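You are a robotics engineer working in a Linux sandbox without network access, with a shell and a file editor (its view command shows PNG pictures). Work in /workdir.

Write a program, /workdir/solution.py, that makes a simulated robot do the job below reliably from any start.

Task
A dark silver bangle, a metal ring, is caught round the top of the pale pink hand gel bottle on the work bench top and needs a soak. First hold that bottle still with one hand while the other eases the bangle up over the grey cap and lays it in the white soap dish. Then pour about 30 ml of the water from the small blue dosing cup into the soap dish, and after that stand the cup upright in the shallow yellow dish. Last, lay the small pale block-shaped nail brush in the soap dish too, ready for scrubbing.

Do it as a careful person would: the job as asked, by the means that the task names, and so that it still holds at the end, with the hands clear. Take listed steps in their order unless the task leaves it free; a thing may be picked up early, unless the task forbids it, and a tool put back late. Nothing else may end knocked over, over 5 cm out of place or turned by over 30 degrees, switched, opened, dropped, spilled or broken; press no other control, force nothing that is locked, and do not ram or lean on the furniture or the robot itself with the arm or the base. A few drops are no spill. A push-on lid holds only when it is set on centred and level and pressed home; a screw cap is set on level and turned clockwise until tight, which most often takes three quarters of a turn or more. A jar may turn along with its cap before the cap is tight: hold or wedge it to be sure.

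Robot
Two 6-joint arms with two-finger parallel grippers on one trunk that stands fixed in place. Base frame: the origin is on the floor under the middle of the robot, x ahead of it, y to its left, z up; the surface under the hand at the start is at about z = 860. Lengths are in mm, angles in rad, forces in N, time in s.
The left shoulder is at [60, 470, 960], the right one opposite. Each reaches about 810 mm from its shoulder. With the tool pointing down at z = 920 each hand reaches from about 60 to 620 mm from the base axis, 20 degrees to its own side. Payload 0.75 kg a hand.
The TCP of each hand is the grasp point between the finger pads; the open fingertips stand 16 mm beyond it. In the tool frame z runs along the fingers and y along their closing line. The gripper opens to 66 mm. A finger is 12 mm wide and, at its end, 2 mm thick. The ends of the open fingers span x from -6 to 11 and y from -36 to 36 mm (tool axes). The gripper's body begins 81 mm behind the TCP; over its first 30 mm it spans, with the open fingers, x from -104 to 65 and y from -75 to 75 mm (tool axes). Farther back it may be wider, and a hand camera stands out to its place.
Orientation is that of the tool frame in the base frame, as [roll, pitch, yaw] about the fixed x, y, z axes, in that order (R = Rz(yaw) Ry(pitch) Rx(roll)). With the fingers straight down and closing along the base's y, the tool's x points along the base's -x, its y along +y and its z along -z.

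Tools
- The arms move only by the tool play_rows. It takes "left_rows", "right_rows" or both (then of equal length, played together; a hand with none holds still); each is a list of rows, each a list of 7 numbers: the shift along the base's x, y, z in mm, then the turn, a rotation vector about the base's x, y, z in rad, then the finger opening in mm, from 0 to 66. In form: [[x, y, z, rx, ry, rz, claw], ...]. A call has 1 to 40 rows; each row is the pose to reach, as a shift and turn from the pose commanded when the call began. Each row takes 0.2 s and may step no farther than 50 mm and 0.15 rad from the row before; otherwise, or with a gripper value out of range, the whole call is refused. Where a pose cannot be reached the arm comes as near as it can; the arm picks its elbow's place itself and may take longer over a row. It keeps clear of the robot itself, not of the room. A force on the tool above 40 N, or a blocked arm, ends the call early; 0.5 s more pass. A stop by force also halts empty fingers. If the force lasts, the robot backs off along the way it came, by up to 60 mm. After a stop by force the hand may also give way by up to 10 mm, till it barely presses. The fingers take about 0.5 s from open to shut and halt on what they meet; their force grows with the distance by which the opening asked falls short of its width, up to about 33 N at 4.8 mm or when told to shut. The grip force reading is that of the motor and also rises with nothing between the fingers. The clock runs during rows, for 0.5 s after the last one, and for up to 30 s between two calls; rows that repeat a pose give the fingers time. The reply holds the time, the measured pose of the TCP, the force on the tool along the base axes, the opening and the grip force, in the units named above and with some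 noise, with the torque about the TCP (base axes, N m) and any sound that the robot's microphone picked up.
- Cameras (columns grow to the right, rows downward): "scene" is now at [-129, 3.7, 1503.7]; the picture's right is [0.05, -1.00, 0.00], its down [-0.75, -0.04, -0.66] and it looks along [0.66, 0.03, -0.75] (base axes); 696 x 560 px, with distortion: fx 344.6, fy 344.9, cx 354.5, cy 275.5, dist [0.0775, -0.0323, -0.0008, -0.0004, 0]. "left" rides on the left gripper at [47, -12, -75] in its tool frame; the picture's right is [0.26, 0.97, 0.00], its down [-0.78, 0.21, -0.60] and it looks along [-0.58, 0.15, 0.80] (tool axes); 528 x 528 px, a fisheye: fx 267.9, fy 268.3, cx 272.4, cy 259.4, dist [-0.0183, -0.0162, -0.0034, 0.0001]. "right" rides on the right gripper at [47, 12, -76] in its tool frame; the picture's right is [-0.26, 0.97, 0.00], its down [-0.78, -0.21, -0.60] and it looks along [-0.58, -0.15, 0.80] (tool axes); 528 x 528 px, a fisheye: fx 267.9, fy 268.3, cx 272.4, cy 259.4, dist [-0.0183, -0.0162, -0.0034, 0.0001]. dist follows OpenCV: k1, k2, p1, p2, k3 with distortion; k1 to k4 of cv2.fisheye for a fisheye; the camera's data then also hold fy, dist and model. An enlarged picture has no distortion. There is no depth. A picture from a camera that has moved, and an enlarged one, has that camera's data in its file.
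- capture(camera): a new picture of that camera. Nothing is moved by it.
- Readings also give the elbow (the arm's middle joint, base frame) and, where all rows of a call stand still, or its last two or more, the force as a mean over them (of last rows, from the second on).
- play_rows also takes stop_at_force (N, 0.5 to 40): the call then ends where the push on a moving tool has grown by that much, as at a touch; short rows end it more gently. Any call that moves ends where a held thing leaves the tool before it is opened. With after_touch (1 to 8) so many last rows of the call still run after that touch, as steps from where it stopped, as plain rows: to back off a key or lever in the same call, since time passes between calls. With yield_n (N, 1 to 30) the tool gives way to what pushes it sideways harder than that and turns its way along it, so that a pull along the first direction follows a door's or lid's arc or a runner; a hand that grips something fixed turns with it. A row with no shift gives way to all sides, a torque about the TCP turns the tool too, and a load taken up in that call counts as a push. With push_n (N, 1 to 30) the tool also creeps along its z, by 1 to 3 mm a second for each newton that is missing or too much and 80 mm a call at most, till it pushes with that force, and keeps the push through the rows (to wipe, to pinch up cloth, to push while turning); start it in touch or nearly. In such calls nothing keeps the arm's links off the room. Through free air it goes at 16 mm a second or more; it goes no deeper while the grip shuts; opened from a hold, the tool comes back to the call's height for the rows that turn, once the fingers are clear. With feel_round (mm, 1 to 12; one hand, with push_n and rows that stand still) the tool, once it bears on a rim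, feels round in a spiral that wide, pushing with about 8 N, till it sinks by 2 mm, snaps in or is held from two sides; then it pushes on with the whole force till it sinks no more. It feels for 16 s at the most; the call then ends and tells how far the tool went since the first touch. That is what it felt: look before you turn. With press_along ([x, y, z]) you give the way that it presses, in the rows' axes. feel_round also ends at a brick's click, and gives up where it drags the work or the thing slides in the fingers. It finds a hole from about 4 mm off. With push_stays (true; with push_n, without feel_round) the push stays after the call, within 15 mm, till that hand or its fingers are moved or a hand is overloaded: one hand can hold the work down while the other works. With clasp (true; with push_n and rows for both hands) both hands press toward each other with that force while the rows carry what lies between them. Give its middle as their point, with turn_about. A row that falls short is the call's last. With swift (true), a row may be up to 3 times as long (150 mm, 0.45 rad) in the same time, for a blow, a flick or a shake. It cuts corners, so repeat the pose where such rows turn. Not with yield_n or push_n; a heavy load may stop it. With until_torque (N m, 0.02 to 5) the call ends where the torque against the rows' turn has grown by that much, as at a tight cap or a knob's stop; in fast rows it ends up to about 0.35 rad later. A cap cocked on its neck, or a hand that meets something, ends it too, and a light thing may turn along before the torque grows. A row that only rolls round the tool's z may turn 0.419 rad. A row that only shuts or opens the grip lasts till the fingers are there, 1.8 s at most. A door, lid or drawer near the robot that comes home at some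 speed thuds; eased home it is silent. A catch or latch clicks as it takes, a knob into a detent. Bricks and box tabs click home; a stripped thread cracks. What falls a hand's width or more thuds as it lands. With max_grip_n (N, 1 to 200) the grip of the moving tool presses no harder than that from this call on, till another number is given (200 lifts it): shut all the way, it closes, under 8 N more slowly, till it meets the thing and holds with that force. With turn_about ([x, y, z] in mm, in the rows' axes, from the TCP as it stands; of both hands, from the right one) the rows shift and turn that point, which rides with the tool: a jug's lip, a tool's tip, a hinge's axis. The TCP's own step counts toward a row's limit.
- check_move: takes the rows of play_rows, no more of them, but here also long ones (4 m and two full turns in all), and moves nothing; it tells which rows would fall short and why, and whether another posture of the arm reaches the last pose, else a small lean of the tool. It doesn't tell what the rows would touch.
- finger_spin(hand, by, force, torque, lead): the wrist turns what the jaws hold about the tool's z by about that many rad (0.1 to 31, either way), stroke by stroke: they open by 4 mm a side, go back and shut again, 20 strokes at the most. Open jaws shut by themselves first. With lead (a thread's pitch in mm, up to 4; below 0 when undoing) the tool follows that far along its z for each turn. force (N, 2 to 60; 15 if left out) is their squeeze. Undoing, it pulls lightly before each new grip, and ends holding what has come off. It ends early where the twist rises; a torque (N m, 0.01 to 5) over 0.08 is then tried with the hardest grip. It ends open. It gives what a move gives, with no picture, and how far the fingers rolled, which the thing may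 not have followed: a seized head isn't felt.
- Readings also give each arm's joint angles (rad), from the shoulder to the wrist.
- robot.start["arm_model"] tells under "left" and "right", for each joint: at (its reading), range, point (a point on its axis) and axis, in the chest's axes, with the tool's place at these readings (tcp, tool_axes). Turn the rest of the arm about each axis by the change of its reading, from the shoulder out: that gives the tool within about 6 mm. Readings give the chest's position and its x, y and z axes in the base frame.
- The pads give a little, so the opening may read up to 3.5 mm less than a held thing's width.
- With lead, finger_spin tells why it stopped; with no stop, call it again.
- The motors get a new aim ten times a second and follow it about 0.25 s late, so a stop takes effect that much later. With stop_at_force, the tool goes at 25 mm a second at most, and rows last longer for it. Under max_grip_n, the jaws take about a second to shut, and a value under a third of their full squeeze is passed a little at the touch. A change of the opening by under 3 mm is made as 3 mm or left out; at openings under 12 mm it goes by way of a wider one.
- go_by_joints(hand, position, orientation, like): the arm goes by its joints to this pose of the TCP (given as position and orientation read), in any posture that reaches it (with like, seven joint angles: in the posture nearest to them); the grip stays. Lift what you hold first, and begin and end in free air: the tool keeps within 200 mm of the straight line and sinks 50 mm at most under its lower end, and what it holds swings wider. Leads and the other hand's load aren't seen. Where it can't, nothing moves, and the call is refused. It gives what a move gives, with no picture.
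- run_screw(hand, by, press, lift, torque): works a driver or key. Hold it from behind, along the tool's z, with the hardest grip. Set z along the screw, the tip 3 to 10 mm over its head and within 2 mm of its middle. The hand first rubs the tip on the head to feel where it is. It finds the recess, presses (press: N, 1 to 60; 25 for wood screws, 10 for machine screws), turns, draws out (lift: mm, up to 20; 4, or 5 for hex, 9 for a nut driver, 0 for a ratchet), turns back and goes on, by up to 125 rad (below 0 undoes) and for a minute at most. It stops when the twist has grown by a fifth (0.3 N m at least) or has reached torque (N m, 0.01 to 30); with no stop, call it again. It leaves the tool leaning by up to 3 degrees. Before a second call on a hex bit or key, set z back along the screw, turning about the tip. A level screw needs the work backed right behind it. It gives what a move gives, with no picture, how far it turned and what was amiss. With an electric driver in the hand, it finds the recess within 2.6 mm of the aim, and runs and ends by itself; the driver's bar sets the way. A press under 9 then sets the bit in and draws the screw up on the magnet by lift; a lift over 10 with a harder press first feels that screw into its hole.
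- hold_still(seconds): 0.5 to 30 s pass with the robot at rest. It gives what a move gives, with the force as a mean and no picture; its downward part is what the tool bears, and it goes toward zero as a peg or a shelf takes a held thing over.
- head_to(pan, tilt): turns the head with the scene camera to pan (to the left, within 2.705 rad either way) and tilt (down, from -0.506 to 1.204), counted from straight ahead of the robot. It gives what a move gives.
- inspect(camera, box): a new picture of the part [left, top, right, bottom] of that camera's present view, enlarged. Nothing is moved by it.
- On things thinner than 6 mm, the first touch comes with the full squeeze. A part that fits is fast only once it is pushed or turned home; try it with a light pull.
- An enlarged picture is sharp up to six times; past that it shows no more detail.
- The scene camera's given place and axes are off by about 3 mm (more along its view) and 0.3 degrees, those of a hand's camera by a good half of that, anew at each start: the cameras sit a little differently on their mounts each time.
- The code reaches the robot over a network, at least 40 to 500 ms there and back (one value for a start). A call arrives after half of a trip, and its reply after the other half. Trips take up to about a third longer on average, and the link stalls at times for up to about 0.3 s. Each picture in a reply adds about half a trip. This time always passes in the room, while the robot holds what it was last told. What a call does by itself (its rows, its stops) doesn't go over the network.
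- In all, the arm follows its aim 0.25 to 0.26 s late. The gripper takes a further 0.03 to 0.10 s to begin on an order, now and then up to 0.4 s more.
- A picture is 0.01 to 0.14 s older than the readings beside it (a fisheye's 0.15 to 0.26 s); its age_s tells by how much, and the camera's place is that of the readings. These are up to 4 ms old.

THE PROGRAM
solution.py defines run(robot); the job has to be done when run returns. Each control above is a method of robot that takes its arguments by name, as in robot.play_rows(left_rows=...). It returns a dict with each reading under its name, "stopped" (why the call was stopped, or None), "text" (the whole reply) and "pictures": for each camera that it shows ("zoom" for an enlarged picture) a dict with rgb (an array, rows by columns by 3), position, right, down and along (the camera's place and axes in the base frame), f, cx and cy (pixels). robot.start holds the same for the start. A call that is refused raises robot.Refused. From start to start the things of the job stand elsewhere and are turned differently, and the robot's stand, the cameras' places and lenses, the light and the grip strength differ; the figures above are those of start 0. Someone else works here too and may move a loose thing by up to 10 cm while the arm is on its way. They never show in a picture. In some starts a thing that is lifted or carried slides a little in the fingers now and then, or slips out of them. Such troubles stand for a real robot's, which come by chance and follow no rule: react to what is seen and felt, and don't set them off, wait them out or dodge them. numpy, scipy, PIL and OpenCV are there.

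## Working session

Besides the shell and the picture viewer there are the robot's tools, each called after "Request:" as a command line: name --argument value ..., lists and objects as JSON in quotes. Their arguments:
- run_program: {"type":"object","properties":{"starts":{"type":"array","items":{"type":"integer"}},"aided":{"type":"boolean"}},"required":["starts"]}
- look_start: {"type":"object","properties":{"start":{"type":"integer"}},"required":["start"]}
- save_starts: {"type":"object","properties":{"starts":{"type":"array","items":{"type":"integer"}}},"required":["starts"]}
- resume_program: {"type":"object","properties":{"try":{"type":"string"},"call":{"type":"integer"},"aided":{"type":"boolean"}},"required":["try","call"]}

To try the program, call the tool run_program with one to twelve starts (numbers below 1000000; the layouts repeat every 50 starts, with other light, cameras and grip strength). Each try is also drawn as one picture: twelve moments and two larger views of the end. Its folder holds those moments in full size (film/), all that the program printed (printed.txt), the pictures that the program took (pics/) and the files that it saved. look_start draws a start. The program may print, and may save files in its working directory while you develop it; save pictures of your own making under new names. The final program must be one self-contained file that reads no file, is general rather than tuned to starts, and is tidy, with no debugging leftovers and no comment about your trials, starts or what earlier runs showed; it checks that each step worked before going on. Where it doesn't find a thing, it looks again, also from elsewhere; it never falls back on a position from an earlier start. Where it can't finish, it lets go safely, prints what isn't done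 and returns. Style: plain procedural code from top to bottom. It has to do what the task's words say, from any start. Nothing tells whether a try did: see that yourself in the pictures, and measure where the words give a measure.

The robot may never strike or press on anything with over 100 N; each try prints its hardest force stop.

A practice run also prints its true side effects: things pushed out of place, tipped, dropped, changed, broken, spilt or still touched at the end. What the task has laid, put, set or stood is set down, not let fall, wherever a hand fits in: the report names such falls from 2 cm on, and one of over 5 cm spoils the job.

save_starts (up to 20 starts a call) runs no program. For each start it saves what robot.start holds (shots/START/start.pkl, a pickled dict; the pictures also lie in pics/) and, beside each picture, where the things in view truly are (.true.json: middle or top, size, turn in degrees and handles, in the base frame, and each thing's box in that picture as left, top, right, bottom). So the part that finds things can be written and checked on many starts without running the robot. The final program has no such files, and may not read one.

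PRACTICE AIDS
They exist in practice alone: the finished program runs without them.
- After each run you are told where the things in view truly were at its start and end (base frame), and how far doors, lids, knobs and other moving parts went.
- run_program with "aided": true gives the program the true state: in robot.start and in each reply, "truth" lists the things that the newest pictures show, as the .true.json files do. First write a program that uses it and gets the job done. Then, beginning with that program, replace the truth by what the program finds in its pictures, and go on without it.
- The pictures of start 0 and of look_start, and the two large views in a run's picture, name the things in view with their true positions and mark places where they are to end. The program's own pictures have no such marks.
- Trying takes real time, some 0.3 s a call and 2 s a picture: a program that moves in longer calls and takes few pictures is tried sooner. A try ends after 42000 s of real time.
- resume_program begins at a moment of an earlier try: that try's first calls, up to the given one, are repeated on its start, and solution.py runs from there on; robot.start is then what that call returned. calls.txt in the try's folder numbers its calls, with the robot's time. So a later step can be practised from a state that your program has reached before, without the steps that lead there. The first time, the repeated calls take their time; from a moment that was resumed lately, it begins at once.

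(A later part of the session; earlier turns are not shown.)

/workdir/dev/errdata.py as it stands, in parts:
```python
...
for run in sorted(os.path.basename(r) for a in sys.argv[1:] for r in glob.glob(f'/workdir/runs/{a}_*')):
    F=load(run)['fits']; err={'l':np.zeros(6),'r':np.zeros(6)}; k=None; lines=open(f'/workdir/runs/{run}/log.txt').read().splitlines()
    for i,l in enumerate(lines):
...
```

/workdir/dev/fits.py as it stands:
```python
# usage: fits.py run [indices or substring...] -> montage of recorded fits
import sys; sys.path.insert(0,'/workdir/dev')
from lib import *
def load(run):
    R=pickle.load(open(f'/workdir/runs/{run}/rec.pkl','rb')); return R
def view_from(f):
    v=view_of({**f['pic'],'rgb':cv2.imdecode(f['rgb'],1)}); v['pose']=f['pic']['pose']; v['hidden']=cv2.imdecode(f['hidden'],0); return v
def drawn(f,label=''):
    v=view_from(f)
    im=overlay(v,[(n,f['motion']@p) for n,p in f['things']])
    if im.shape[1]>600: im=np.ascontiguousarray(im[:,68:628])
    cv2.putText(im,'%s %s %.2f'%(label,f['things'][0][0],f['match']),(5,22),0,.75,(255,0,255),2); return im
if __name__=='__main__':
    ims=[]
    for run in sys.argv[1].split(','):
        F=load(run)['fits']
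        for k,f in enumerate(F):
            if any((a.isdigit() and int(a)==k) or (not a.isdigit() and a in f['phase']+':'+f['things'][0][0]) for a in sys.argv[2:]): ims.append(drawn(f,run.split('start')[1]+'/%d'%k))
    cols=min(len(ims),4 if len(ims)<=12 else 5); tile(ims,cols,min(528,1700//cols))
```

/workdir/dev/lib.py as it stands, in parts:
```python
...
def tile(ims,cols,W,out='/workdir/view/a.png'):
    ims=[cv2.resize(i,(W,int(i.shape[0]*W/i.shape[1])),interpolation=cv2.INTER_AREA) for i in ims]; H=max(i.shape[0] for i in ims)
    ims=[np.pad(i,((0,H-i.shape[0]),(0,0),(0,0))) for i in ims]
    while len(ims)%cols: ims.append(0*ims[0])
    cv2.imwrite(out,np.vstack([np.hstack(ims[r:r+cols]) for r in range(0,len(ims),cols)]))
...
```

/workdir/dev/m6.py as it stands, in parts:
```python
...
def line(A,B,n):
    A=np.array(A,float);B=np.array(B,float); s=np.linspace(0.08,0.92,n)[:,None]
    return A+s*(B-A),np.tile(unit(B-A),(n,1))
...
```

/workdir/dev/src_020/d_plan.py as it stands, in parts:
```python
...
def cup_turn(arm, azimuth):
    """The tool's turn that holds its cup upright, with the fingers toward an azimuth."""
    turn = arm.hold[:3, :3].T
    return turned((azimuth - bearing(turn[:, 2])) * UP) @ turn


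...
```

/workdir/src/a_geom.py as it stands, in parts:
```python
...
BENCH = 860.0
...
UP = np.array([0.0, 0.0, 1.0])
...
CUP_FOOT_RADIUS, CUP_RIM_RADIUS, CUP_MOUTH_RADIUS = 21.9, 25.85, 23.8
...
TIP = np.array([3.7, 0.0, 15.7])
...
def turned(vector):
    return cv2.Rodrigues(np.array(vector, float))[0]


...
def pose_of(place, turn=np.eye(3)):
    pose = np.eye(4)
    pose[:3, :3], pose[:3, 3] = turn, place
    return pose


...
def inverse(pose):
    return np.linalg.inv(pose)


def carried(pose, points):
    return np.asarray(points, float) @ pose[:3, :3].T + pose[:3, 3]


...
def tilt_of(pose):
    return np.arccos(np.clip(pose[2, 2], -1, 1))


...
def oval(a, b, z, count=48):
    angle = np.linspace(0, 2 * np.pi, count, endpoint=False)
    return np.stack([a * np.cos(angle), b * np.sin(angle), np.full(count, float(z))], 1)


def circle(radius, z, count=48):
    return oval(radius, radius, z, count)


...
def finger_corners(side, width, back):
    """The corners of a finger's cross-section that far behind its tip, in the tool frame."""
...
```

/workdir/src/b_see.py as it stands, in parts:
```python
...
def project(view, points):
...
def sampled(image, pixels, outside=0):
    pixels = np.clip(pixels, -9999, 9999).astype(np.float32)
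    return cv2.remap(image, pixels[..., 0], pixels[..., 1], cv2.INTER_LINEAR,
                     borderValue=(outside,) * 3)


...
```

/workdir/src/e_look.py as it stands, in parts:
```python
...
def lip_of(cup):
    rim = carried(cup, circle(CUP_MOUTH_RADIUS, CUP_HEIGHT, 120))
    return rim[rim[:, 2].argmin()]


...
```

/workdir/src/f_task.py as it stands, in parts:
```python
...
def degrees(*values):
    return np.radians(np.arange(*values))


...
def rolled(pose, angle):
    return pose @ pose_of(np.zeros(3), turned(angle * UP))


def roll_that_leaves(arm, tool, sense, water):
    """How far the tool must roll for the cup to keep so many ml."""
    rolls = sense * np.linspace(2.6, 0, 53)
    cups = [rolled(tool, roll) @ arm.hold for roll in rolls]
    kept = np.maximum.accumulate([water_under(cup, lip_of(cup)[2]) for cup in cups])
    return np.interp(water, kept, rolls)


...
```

View /workdir/view/a.png

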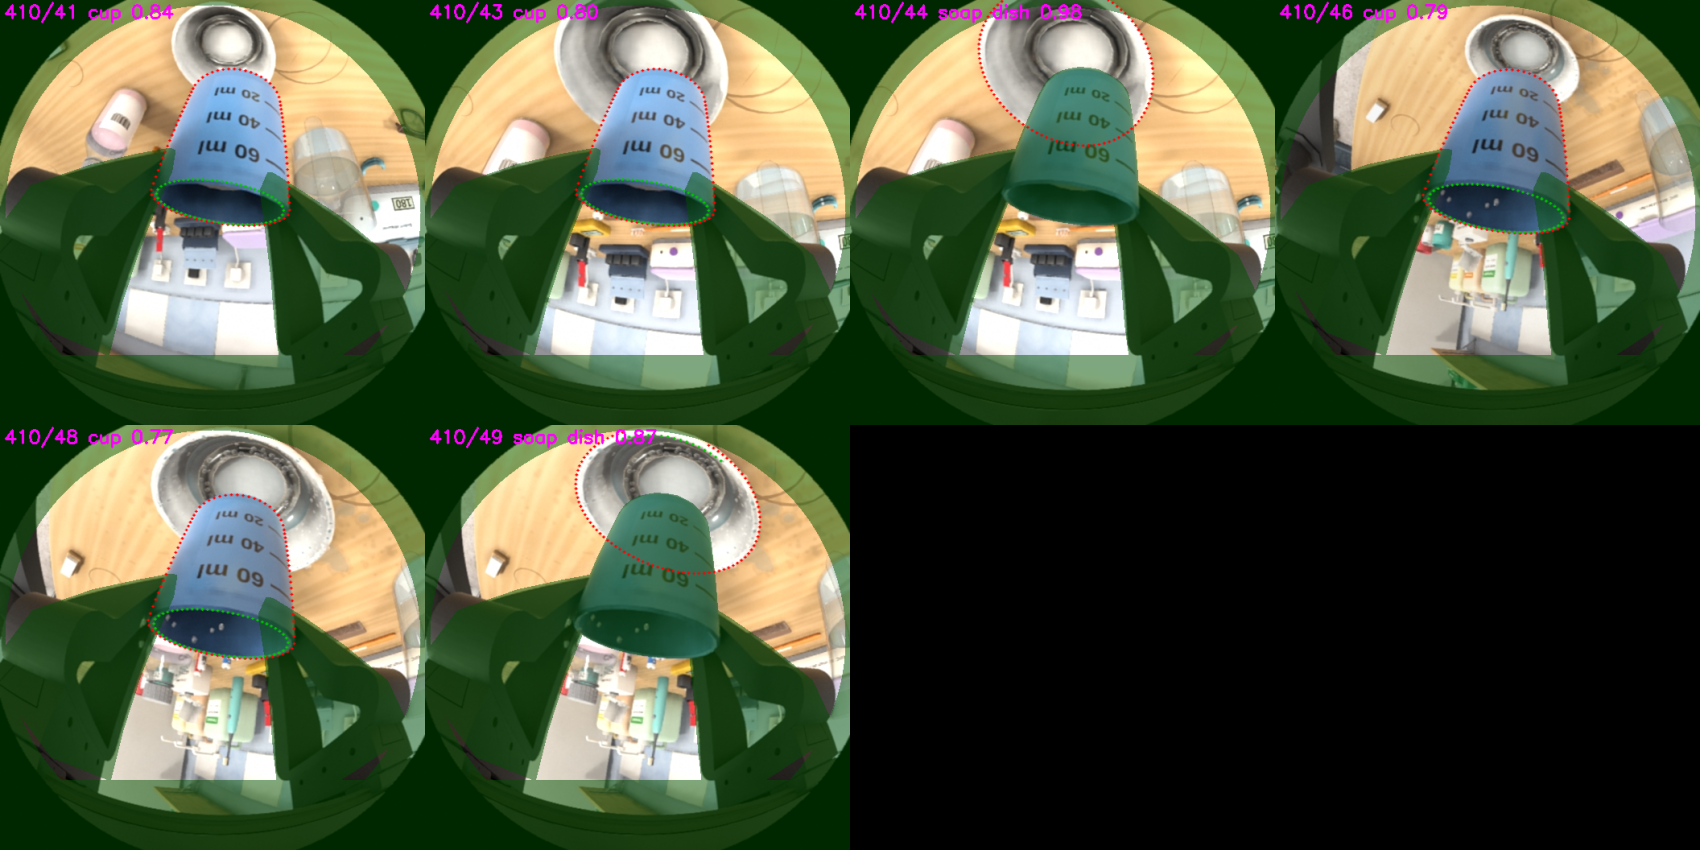

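```bash
cd /workdir; export OMP_NUM_THREADS=1 OPENBLAS_NUM_THREADS=1; cat dev/lib.py | head -30; cat > /tmp/lip.py <<'E'
import sys; sys.path.insert(0,'/workdir/dev')
from lib import *
from fits import load
np.set_printoptions(suppress=True,precision=1,linewidth=200)
def show(run):
    R=load(run); F=R['fits']
    ks=[k for k,f in enumerate(F) if f['phase'].startswith('pour_water/pour/look') and f['things'][0][0]=='cup']
    k=ks[1]; f=F[k]; hold=f['motion']@f['things'][0][1]
    print(run,'hold lean %.0f'%np.degrees(np.arccos(-hold[2,2])),'tip in cup',carried(inverse(hold),TIP), 'tcp in cup',carried(inverse(hold),np.zeros(3)))
    arm=SimpleNamespace(hold=hold)
    for dip in (8,0,-8):
      for sense in (-1,1):
        start=pose_of(np.zeros(3),turned([0,np.radians(dip),0])@cup_turn(arm,0))
        a,b=(roll_that_leaves(arm,start,sense,ml) for ml in (44,10))
        out=[]
        for r in np.linspace(a,b,4):
            c=rolled(start,r)@hold; l=lip_of(c)
            fp=carried(rolled(start,r),np.vstack([finger_corners(s,47,bk) for s in (-1,1) for bk in np.arange(0,40,2)]))
            below=fp[fp[:,2]<l[2]+3]
            d=np.hypot(*(below[:,:2]-l[:2]).T).min() if len(below) else 99
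            out.append('r%.0f t%.0f lip%s ax%s fd%.0f'%(np.degrees(r),np.degrees(tilt_of(c)),l.round(),(10*c[:2,2]).round(),d))
        print('  dip',dip,' | '.join(out))
for r in sys.argv[1:]: show(r)
E
python /tmp/lip.py 021_start410 021_start412 012_start156 020_start305
```

```text
import glob, pickle, json, sys, time
for f in sorted(glob.glob('/workdir/src/[a-y]_*.py')): exec(compile(open(f).read(),f,'exec'),globals())
np.set_printoptions(suppress=True,linewidth=200,precision=2)
NAMES={'bottle':'hand gel bottle','cup':'dosing cup','soap dish':'soap dish','yellow dish':'coin dish','brush':'nail brush','bangle':'silver bangle'}
def truth_poses(things):
    T={t['name']:t for t in things if 'centre' in t}; o={}
    for n,m in NAMES.items():
        if m in T:
            c=T[m]['centre']; o[n]=pose_of([c[0],c[1],c[2]+0.5 if n=='bangle' else T[m]['foot_top_z'][0]],turned(np.radians(T[m]['yaw'])*UP))
    return o
def shot(i):
    s=pickle.load(open(f'/workdir/shots/{i}/start.pkl','rb'))
    th=[t for c in('scene','left','right') for t in json.load(open(f'/workdir/shots/{i}/pics/000_{c}.true.json'))['things']]
    return s,truth_poses(th),th
def overlay(view,things,scale=1,crop=None):
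    im=view['rgb'][:,:,::-1].copy(); im[view['hidden']>0]=im[view['hidden']>0]//2+np.uint8([0,40,0])
    im=cv2.resize(im,None,fx=scale,fy=scale,interpolation=cv2.INTER_CUBIC)
    for n,pose in things:
        for P,T,c in outline(n,carried(inverse(pose),view['pose'][:3,3])):
            for u,v in (project(view,carried(pose,P)) if len(P) else []):
                if abs(u)<5000 and abs(v)<5000: cv2.circle(im,(int(((u+.5)*scale-.5)*16),int(((v+.5)*scale-.5)*16)),18,(0,0,255) if c else (0,200,0),-1,cv2.LINE_AA,4)
    return im
def tile(ims,cols,W,out='/workdir/view/a.png'):
    ims=[cv2.resize(i,(W,int(i.shape[0]*W/i.shape[1])),interpolation=cv2.INTER_AREA) for i in ims]; H=max(i.shape[0] for i in ims)
    ims=[np.pad(i,((0,H-i.shape[0]),(0,0),(0,0))) for i in ims]
    while len(ims)%cols: ims.append(0*ims[0])
    cv2.imwrite(out,np.vstack([np.hstack(ims[r:r+cols]) for r in range(0,len(ims),cols)]))
def pz(r): return list(r['pictures'].values())[0]
COL=[(200,0,0),(0,0,220),(0,150,0),(150,0,150),(0,150,200),(90,90,90)]
def plot(series,title='',W=800,H=190,xs=None,dots=True):
021_start410 hold lean 37 tip in cup [12.2 -9.2 32.5] tcp in cup [ 7.  -5.2 47.2]
  dip 8 r-78 t41 lip[-13.  14.  -6.] ax[-3.  6.] fd5 | r-102 t51 lip[-14.   9.  -8.] ax[-5.  6.] fd10 | r-125 t58 lip[-15.   5. -10.] ax[-7.  5.] fd15 | r-149 t64 lip[-14.   2. -10.] ax[-8.  3.] fd20
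  dip 8 r78 t41 lip[-14. -14.  -6.] ax[-3. -6.] fd6 | r102 t51 lip[-15.  -9.  -8.] ax[-5. -6.] fd11 | r125 t58 lip[-15.  -5. -10.] ax[-7. -5.] fd16 | r149 t64 lip[-14.  -2. -11.] ax[-8. -3.] fd21
  dip 0 r-71 t41 lip[-17.  13.  -7.] ax[-3.  6.] fd1 | r-94 t52 lip[-16.   9. -10.] ax[-5.  6.] fd5 | r-117 t62 lip[-15.   5. -11.] ax[-7.  5.] fd11 | r-140 t69 lip[-13.   2. -12.] ax[-9.  4.] fd17
  dip 0 r71 t41 lip[-17. -13.  -7.] ax[-3. -6.] fd0 | r94 t52 lip[-16.  -9. -10.] ax[-5. -6.] fd5 | r117 t62 lip[-15.  -5. -11.] ax[-7. -5.] fd11 | r140 t69 lip[-13.  -2. -12.] ax[-9. -4.] fd17
  dip -8 r-63 t41 lip[-18.  13.  -8.] ax[-4.  5.] fd7 | r-82 t51 lip[-18.   9. -11.] ax[-5.  6.] fd2 | r-100 t61 lip[-16.   6. -12.] ax[-6.  6.] fd4 | r-119 t69 lip[-14.   3. -13.] ax[-8.  5.] fd10
  dip -8 r63 t41 lip[-19. -13.  -8.] ax[-4. -5.] fd6 | r82 t51 lip[-18.  -9. -11.] ax[-5. -6.] fd1 | r100 t61 lip[-16.  -6. -13.] ax[-6. -6.] fd4 | r119 t69 lip[-14.  -3. -14.] ax[-8. -5.] fd10
021_start412 hold lean 39 tip in cup [ 3.9 -9.1 31.6] tcp in cup [ 0.9 -2.8 46.2]
  dip 8 r-75 t41 lip[-11.  20.  -8.] ax[-3.  6.] fd9 | r-99 t52 lip[-14.  15. -12.] ax[-5.  6.] fd14 | r-124 t61 lip[-16.   9. -14.] ax[-7.  5.] fd17 | r-149 t67 lip[-16.   4. -16.] ax[-9.  3.] fd22
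  dip 8 r75 t41 lip[-10. -20.  -8.] ax[-3. -6.] fd12 | r99 t52 lip[-13. -15. -11.] ax[-5. -6.] fd16 | r124 t61 lip[-15.  -9. -14.] ax[-7. -5.] fd20 | r149 t67 lip[-16.  -5. -16.] ax[-9. -3.] fd24
  dip 0 r-68 t41 lip[-13.  19.  -8.] ax[-3.  6.] fd3 | r-89 t52 lip[-15.  15. -12.] ax[-5.  6.] fd7 | r-110 t62 lip[-15.  11. -15.] ax[-7.  6.] fd13 | r-130 t69 lip[-14.   7. -17.] ax[-8.  5.] fd17
  dip 0 r68 t41 lip[-13. -18.  -8.] ax[-3. -6.] fd5 | r89 t52 lip[-13. -15. -12.] ax[-5. -6.] fd11 | r110 t62 lip[-14. -11. -15.] ax[-7. -6.] fd15 | r130 t69 lip[-14.  -7. -17.] ax[-8. -5.] fd20
  dip -8 r-61 t41 lip[-16.  18.  -9.] ax[-4.  5.] fd3 | r-78 t51 lip[-15.  15. -12.] ax[-5.  6.] fd2 | r-96 t61 lip[-15.  11. -15.] ax[-6.  6.] fd6 | r-113 t69 lip[-14.   8. -18.] ax[-7.  6.] fd11
  dip -8 r61 t41 lip[-14. -18.  -8.] ax[-4. -5.] fd1 | r79 t51 lip[-15. -15. -12.] ax[-5. -6.] fd4 | r96 t61 lip[-15. -11. -15.] ax[-6. -6.] fd9 | r113 t69 lip[-13.  -8. -17.] ax[-7. -6.] fd14
012_start156 hold lean 45 tip in cup [ 8.9 -7.7 32.3] tcp in cup [ 2.5 -2.1 46. ]
  dip 8 r-63 t41 lip[-9. 21. -8.] ax[-2.  6.] fd6 | r-82 t51 lip[-12.  17. -11.] ax[-3.  7.] fd9 | r-101 t61 lip[-12.  13. -14.] ax[-5.  7.] fd13 | r-120 t69 lip[-13.   9. -17.] ax[-7.  6.] fd17
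  dip 8 r63 t41 lip[ -8. -21.  -8.] ax[-2. -6.] fd7 | r82 t52 lip[-11. -17. -12.] ax[-3. -7.] fd11 | r101 t61 lip[-13. -13. -14.] ax[-5. -7.] fd14 | r120 t69 lip[-13.  -9. -17.] ax[-7. -6.] fd17
  dip 0 r-59 t41 lip[-12.  20.  -8.] ax[-2.  6.] fd1 | r-75 t51 lip[-13.  17. -12.] ax[-4.  7.] fd4 | r-91 t61 lip[-13.  14. -15.] ax[-5.  7.] fd8 | r-107 t69 lip[-13.   9. -17.] ax[-6.  7.] fd11
  dip 0 r59 t41 lip[-12. -20.  -8.] ax[-2. -6.] fd1 | r75 t51 lip[-12. -17. -12.] ax[-4. -7.] fd6 | r91 t61 lip[-13. -13. -15.] ax[-5. -7.] fd9 | r107 t69 lip[-12. -10. -17.] ax[-6. -7.] fd13
  dip -8 r-54 t41 lip[-14.  19.  -9.] ax[-3.  6.] fd3 | r-69 t51 lip[-14.  16. -12.] ax[-4.  7.] fd1 | r-83 t60 lip[-13.  13. -15.] ax[-5.  7.] fd3 | r-97 t69 lip[-12.  11. -17.] ax[-6.  7.] fd7
  dip -8 r54 t41 lip[-14. -19.  -9.] ax[-3. -6.] fd3 | r69 t51 lip[-14. -17. -12.] ax[-4. -7.] fd1 | r83 t60 lip[-14. -13. -15.] ax[-5. -7.] fd4 | r97 t69 lip[-13. -10. -18.] ax[-6. -7.] fd8
020_start305 hold lean 53 tip in cup [  5.4 -10.3  25.7] tcp in cup [ 0.8 -1.1 38.1]
  dip 8 r-54 t41 lip[-5. 28. -2.] ax[-1.  6.] fd9 | r-69 t51 lip[-9. 26. -7.] ax[-2.  7.] fd12 | r-83 t60 lip[-12.  23. -12.] ax[-4.  8.] fd14 | r-98 t69 lip[-14.  19. -15.] ax[-5.  8.] fd17
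  dip 8 r55 t41 lip[ -6. -28.  -3.] ax[-1. -6.] fd8 | r69 t51 lip[ -9. -26.  -8.] ax[-2. -7.] fd13 | r83 t60 lip[-12. -23. -12.] ax[-4. -8.] fd14 | r98 t69 lip[-13. -20. -16.] ax[-5. -8.] fd17
  dip 0 r-52 t41 lip[-9. 27. -3.] ax[-2.  6.] fd4 | r-65 t51 lip[-11.  25.  -7.] ax[-3.  7.] fd7 | r-78 t60 lip[-12.  23. -12.] ax[-4.  8.] fd11 | r-91 t69 lip[-13.  20. -15.] ax[-5.  8.] fd13
  dip 0 r52 t41 lip[-10. -27.  -3.] ax[-2. -6.] fd3 | r65 t51 lip[-11. -25.  -8.] ax[-3. -7.] fd7 | r78 t60 lip[-12. -23. -12.] ax[-4. -8.] fd11 | r91 t69 lip[-14. -19. -16.] ax[-5. -8.] fd13
  dip -8 r-49 t41 lip[-13.  25.  -3.] ax[-3.  6.] fd1 | r-61 t51 lip[-14.  24.  -7.] ax[-3.  7.] fd1 | r-73 t60 lip[-14.  22. -12.] ax[-4.  8.] fd6 | r-85 t69 lip[-14.  19. -16.] ax[-5.  8.] fd9
  dip -8 r49 t41 lip[-13. -26.  -3.] ax[-3. -6.] fd1 | r61 t51 lip[-14. -25.  -8.] ax[-3. -7.] fd2 | r73 t60 lip[-14. -22. -12.] ax[-4. -8.] fd6 | r85 t69 lip[-14. -20. -16.] ax[-5. -8.] fd9
```

```bash
cd /workdir; export OMP_NUM_THREADS=1 OPENBLAS_NUM_THREADS=1; cat > /tmp/wet.py <<'E'
import sys; sys.path.insert(0,'/workdir/dev')
from lib import *
from fits import load, view_from
ims=[]
for run in sys.argv[1:]:
    F=load(run)['fits']
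    ks=[k for k,f in enumerate(F) if f['phase'].startswith('lay_brush/lay_in_soap_dish/look') and f['things'][0][0]=='soap dish']
    if not ks: continue
    f=F[ks[0]]; v=view_from(f); dish=f['motion']@f['things'][0][1]
    g=np.stack(np.meshgrid(np.arange(110,-110,-.6),np.arange(110,-110,-.6)),-1)[...,::-1]
    pts=np.concatenate([g+dish[:2,3],np.full(g.shape[:2]+(1,),BENCH+20)],-1)
    im=sampled(v['rgb'],project(v,pts.reshape(-1,3)).reshape(g.shape))[:,:,::-1].copy()
    cv2.putText(im,run.split('start')[1],(5,22),0,.75,(255,0,255),2); ims.append(im)
tile(ims,5,340)
E
python /tmp/wet.py $(cd runs; ls -d 020_start* 021_start41[012] 012_start156 013_start211 011_start140 012_start173 012_start163)
```

```text
(no output)
```

View /workdir/view/a.png

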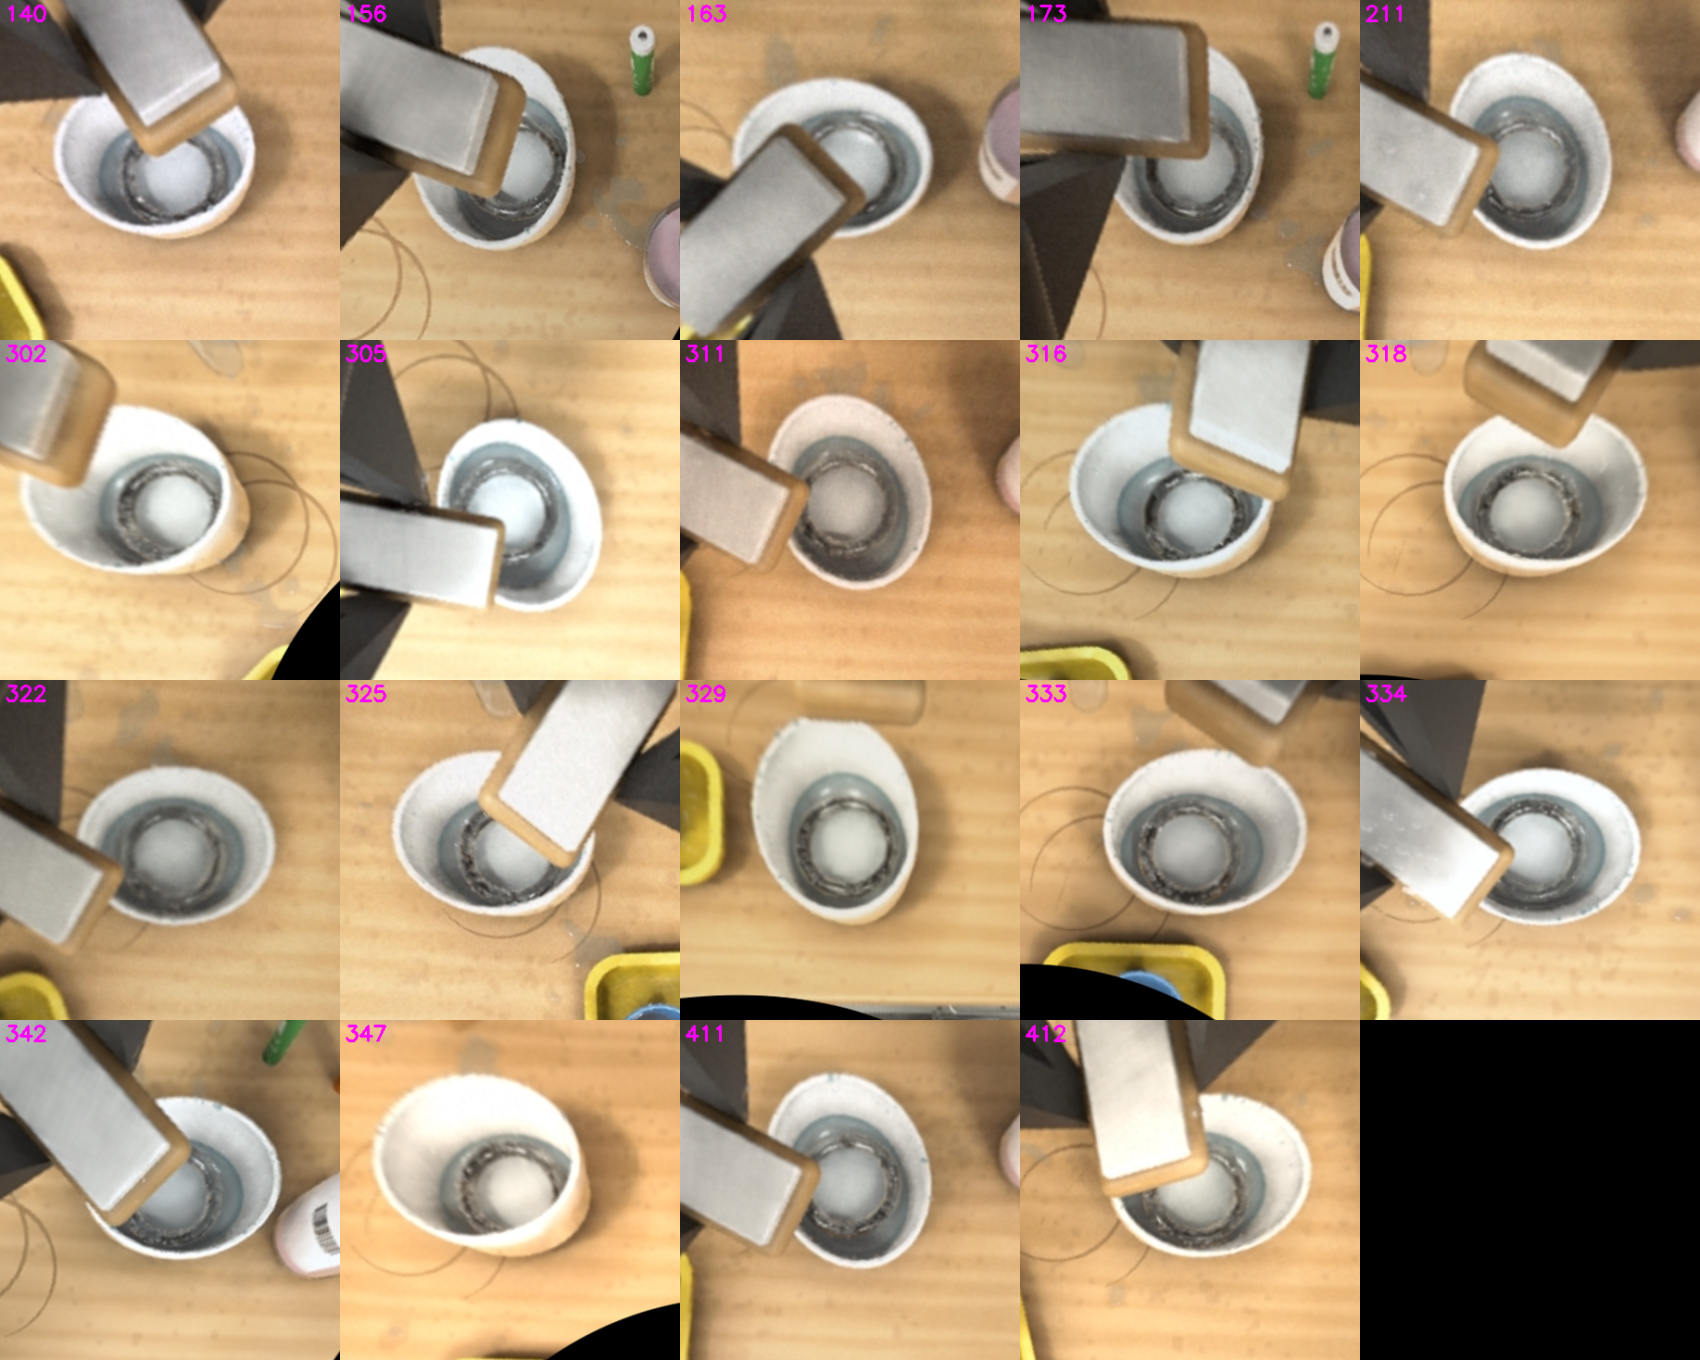

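```bash
cd /workdir; export OMP_NUM_THREADS=1 OPENBLAS_NUM_THREADS=1; cat > /tmp/wet.py <<'E'
import sys; sys.path.insert(0,'/workdir/dev')
from lib import *
from fits import load, view_from
ims=[]
for run in sys.argv[1:]:
    F=load(run)['fits']
    for ph in ('soak_bangle/lay_in_soap_dish/look','lay_brush/lay_in_soap_dish/look'):
        ks=[k for k,f in enumerate(F) if f['phase'].startswith(ph) and f['things'][0][0]=='soap dish']
        f=F[ks[0]]; v=view_from(f); dish=f['motion']@f['things'][0][1]
        g=np.stack(np.meshgrid(np.arange(125,-125,-.6),np.arange(125,-125,-.6)),-1)[...,::-1]
        pts=np.concatenate([g+dish[:2,3],np.full(g.shape[:2]+(1,),dish[2,3])],-1)
        im=sampled(v['rgb'],project(v,pts.reshape(-1,3)).reshape(g.shape))[:,:,::-1].copy()
        cv2.putText(im,run.split('start')[1]+(' before' if ph[0]=='s' else ' after'),(5,22),0,.75,(255,0,255),2); ims.append(im)
tile(ims,4,420)
E
python /tmp/wet.py 012_start156 012_start163 012_start173 020_start302 020_start311 020_start322 020_start325 020_start347
```

```text
(no output)
```

View /workdir/view/a.png

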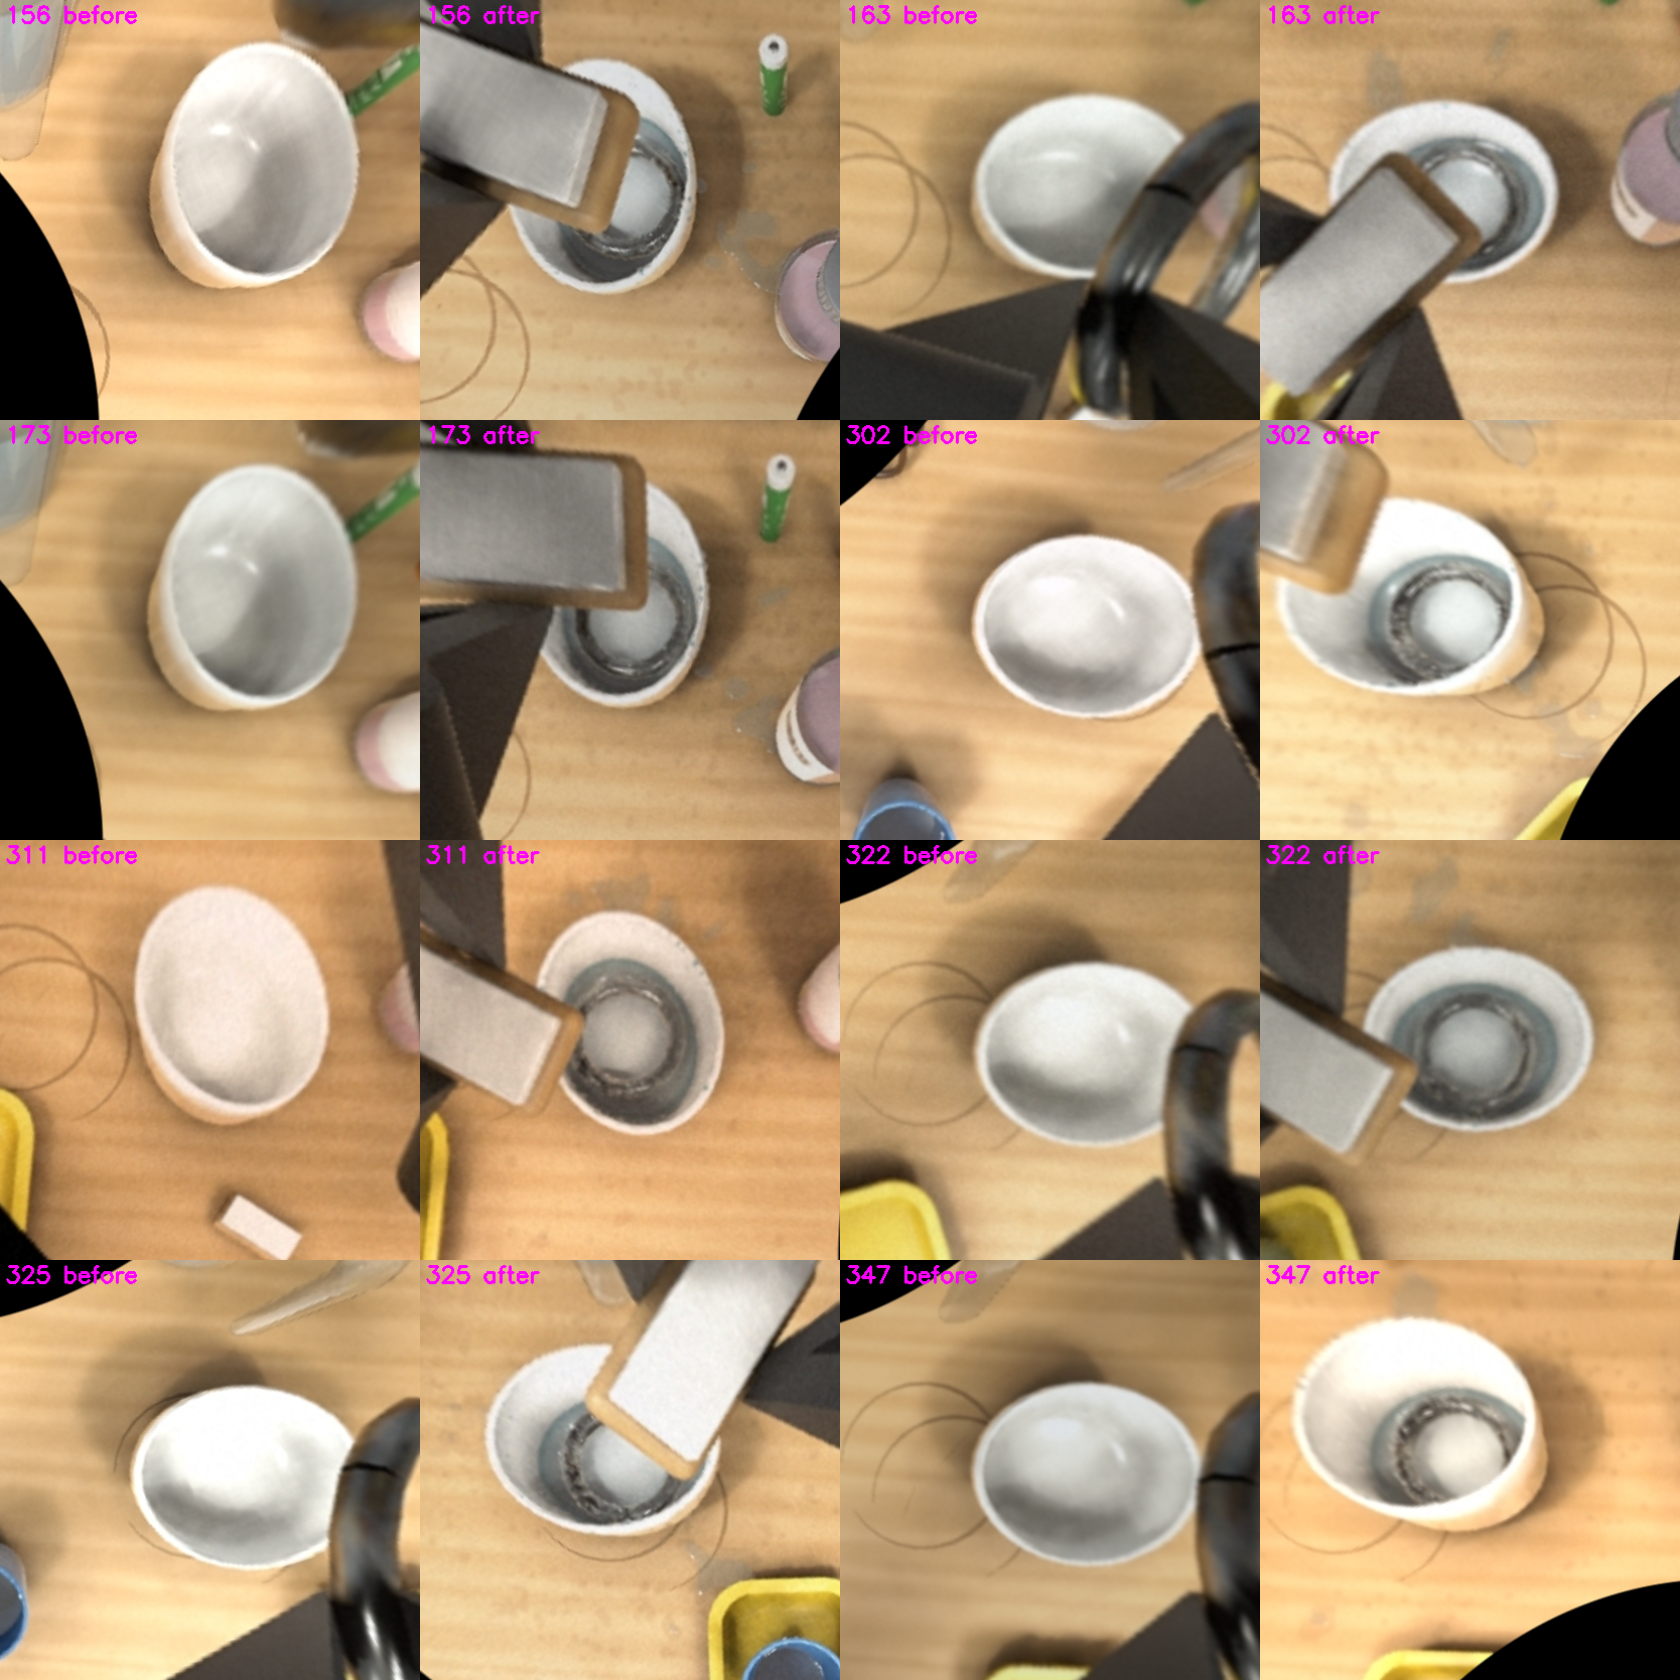

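```bash
cd /workdir; export OMP_NUM_THREADS=1 OPENBLAS_NUM_THREADS=1; cat > /tmp/wet.py <<'E'
import sys,re; sys.path.insert(0,'/workdir/dev')
from lib import *
from fits import load, view_from
ims=[]
for run in sys.argv[1:]:
    F=load(run)['fits']; log=open(f'/workdir/runs/{run}/log.txt').read()
    ks=[k for k,f in enumerate(F) if f['phase'].startswith('pour_water/pour/look') and f['things'][0][0]=='cup']
    f=F[ks[1]]; hold=f['motion']@f['things'][0][1]; arm=SimpleNamespace(hold=hold)
    dish0=F[ks[1]+1]['things'][0][1]
    az,lean=map(float,re.findall(r'plan pour_water/pour/pouring l cost \S+ az (\S+) lean (\S+)',log)[1])
    seg=log.split('plan pour_water/pour/pouring')[2]
    tcp=np.array(re.findall(r'move pour_water/pour l to \[([^\]]*)\]',seg)[0].split(),float)+BENCH*UP
    dip=np.arccos(-hold[2,2])-np.radians(lean)
    best=None
    for sense in (-1,1):
        start=pose_of(tcp,turned(np.radians(az)*UP)@turned([0,dip,0])@cup_turn(arm,0))
        a,b=(roll_that_leaves(arm,start,sense,ml) for ml in (44,11))
        c=rolled(start,(a+b)/2)@hold; e=np.hypot(*(lip_of(c)+8*c[:3,2]-dish0[:3,3])[:2])
        if best is None or e<best[0]: best=(e,sense,start,a,b)
    e,sense,start,a,b=best
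    ph='lay_brush/lay_in_soap_dish/look' if '410' not in run else 'pour_water/pour/look'
    ks=[k for k,f in enumerate(F) if f['phase'].startswith(ph) and f['things'][0][0]=='soap dish']
    f=F[ks[0] if '410' not in run else ks[2]]; v=view_from(f); dish=f['motion']@f['things'][0][1]
    g=np.stack(np.meshgrid(np.arange(125,-125,-.6),np.arange(125,-125,-.6)),-1)[...,::-1]
    pts=np.concatenate([g+dish[:2,3],np.full(g.shape[:2]+(1,),dish[2,3])],-1)
    im=sampled(v['rgb'],project(v,pts.reshape(-1,3)).reshape(g.shape))[:,:,::-1].copy()
    def px(p): d=p[:2]-dish0[:2,3]; return (int((125-d[1])/.6),int((125-d[0])/.6))
    for p in carried(dish0,oval(54,41.5,0)): cv2.circle(im,px(p),1,(0,160,0),-1)
    hs=[]
    for r in np.linspace(a,b,4):
        c=rolled(start,r)@hold; l=lip_of(c); ft=carried(c,circle(CUP_FOOT_RADIUS,0,90)); ft=ft[ft[:,2].argmin()]
        cv2.line(im,px(l),px(ft),(255,0,0),1); cv2.circle(im,px(l),3,(0,0,255),-1); cv2.circle(im,px(ft),3,(255,0,0),-1); hs.append((round(l[2]-BENCH),round(ft[2]-BENCH)))
    print(run,'err %.1f sense %d dip %.0f roll %.0f..%.0f'%(e,sense,np.degrees(dip),np.degrees(a),np.degrees(b)),hs)
    cv2.putText(im,run.split('start')[1],(5,22),0,.75,(255,0,255),2); ims.append(im)
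tile(ims,4,420)
E
python /tmp/wet.py 012_start156 012_start163 012_start173 020_start302 020_start311 020_start322 020_start325 020_start347 020_start333 020_start316 020_start305 021_start410
```

```text
012_start156 err 0.7 sense -1 dip -4 roll -57..-100 [(100, 60), (97, 63), (94, 68), (91, 73)]
012_start163 err 0.6 sense 1 dip 4 roll 50..85 [(100, 60), (95, 62), (91, 64), (86, 68)]
012_start173 err 2.1 sense -1 dip 0 roll -53..-91 [(101, 61), (97, 63), (93, 67), (90, 72)]
020_start302 err 3.0 sense -1 dip 8 roll -55..-97 [(98, 57), (93, 59), (88, 62), (84, 66)]
020_start311 err 2.7 sense 1 dip 8 roll 57..102 [(102, 62), (98, 65), (95, 70), (93, 75)]
020_start322 err 2.4 sense 1 dip 8 roll 54..96 [(97, 57), (92, 59), (88, 62), (84, 65)]
020_start325 err 2.2 sense -1 dip 8 roll -54..-95 [(99, 59), (94, 61), (90, 64), (86, 67)]
020_start347 err 1.4 sense 1 dip 8 roll 55..98 [(97, 57), (92, 59), (88, 62), (85, 66)]
020_start333 err 1.4 sense 1 dip 8 roll 55..98 [(98, 58), (93, 60), (89, 63), (85, 66)]
020_start316 err 1.0 sense 1 dip 8 roll 53..93 [(98, 58), (93, 60), (89, 63), (85, 66)]
020_start305 err 1.1 sense 1 dip 8 roll 54..96 [(98, 58), (94, 60), (89, 63), (86, 67)]
021_start410 err 0.7 sense 1 dip 8 roll 79..149 [(101, 61), (99, 65), (97, 70), (96, 74)]
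```

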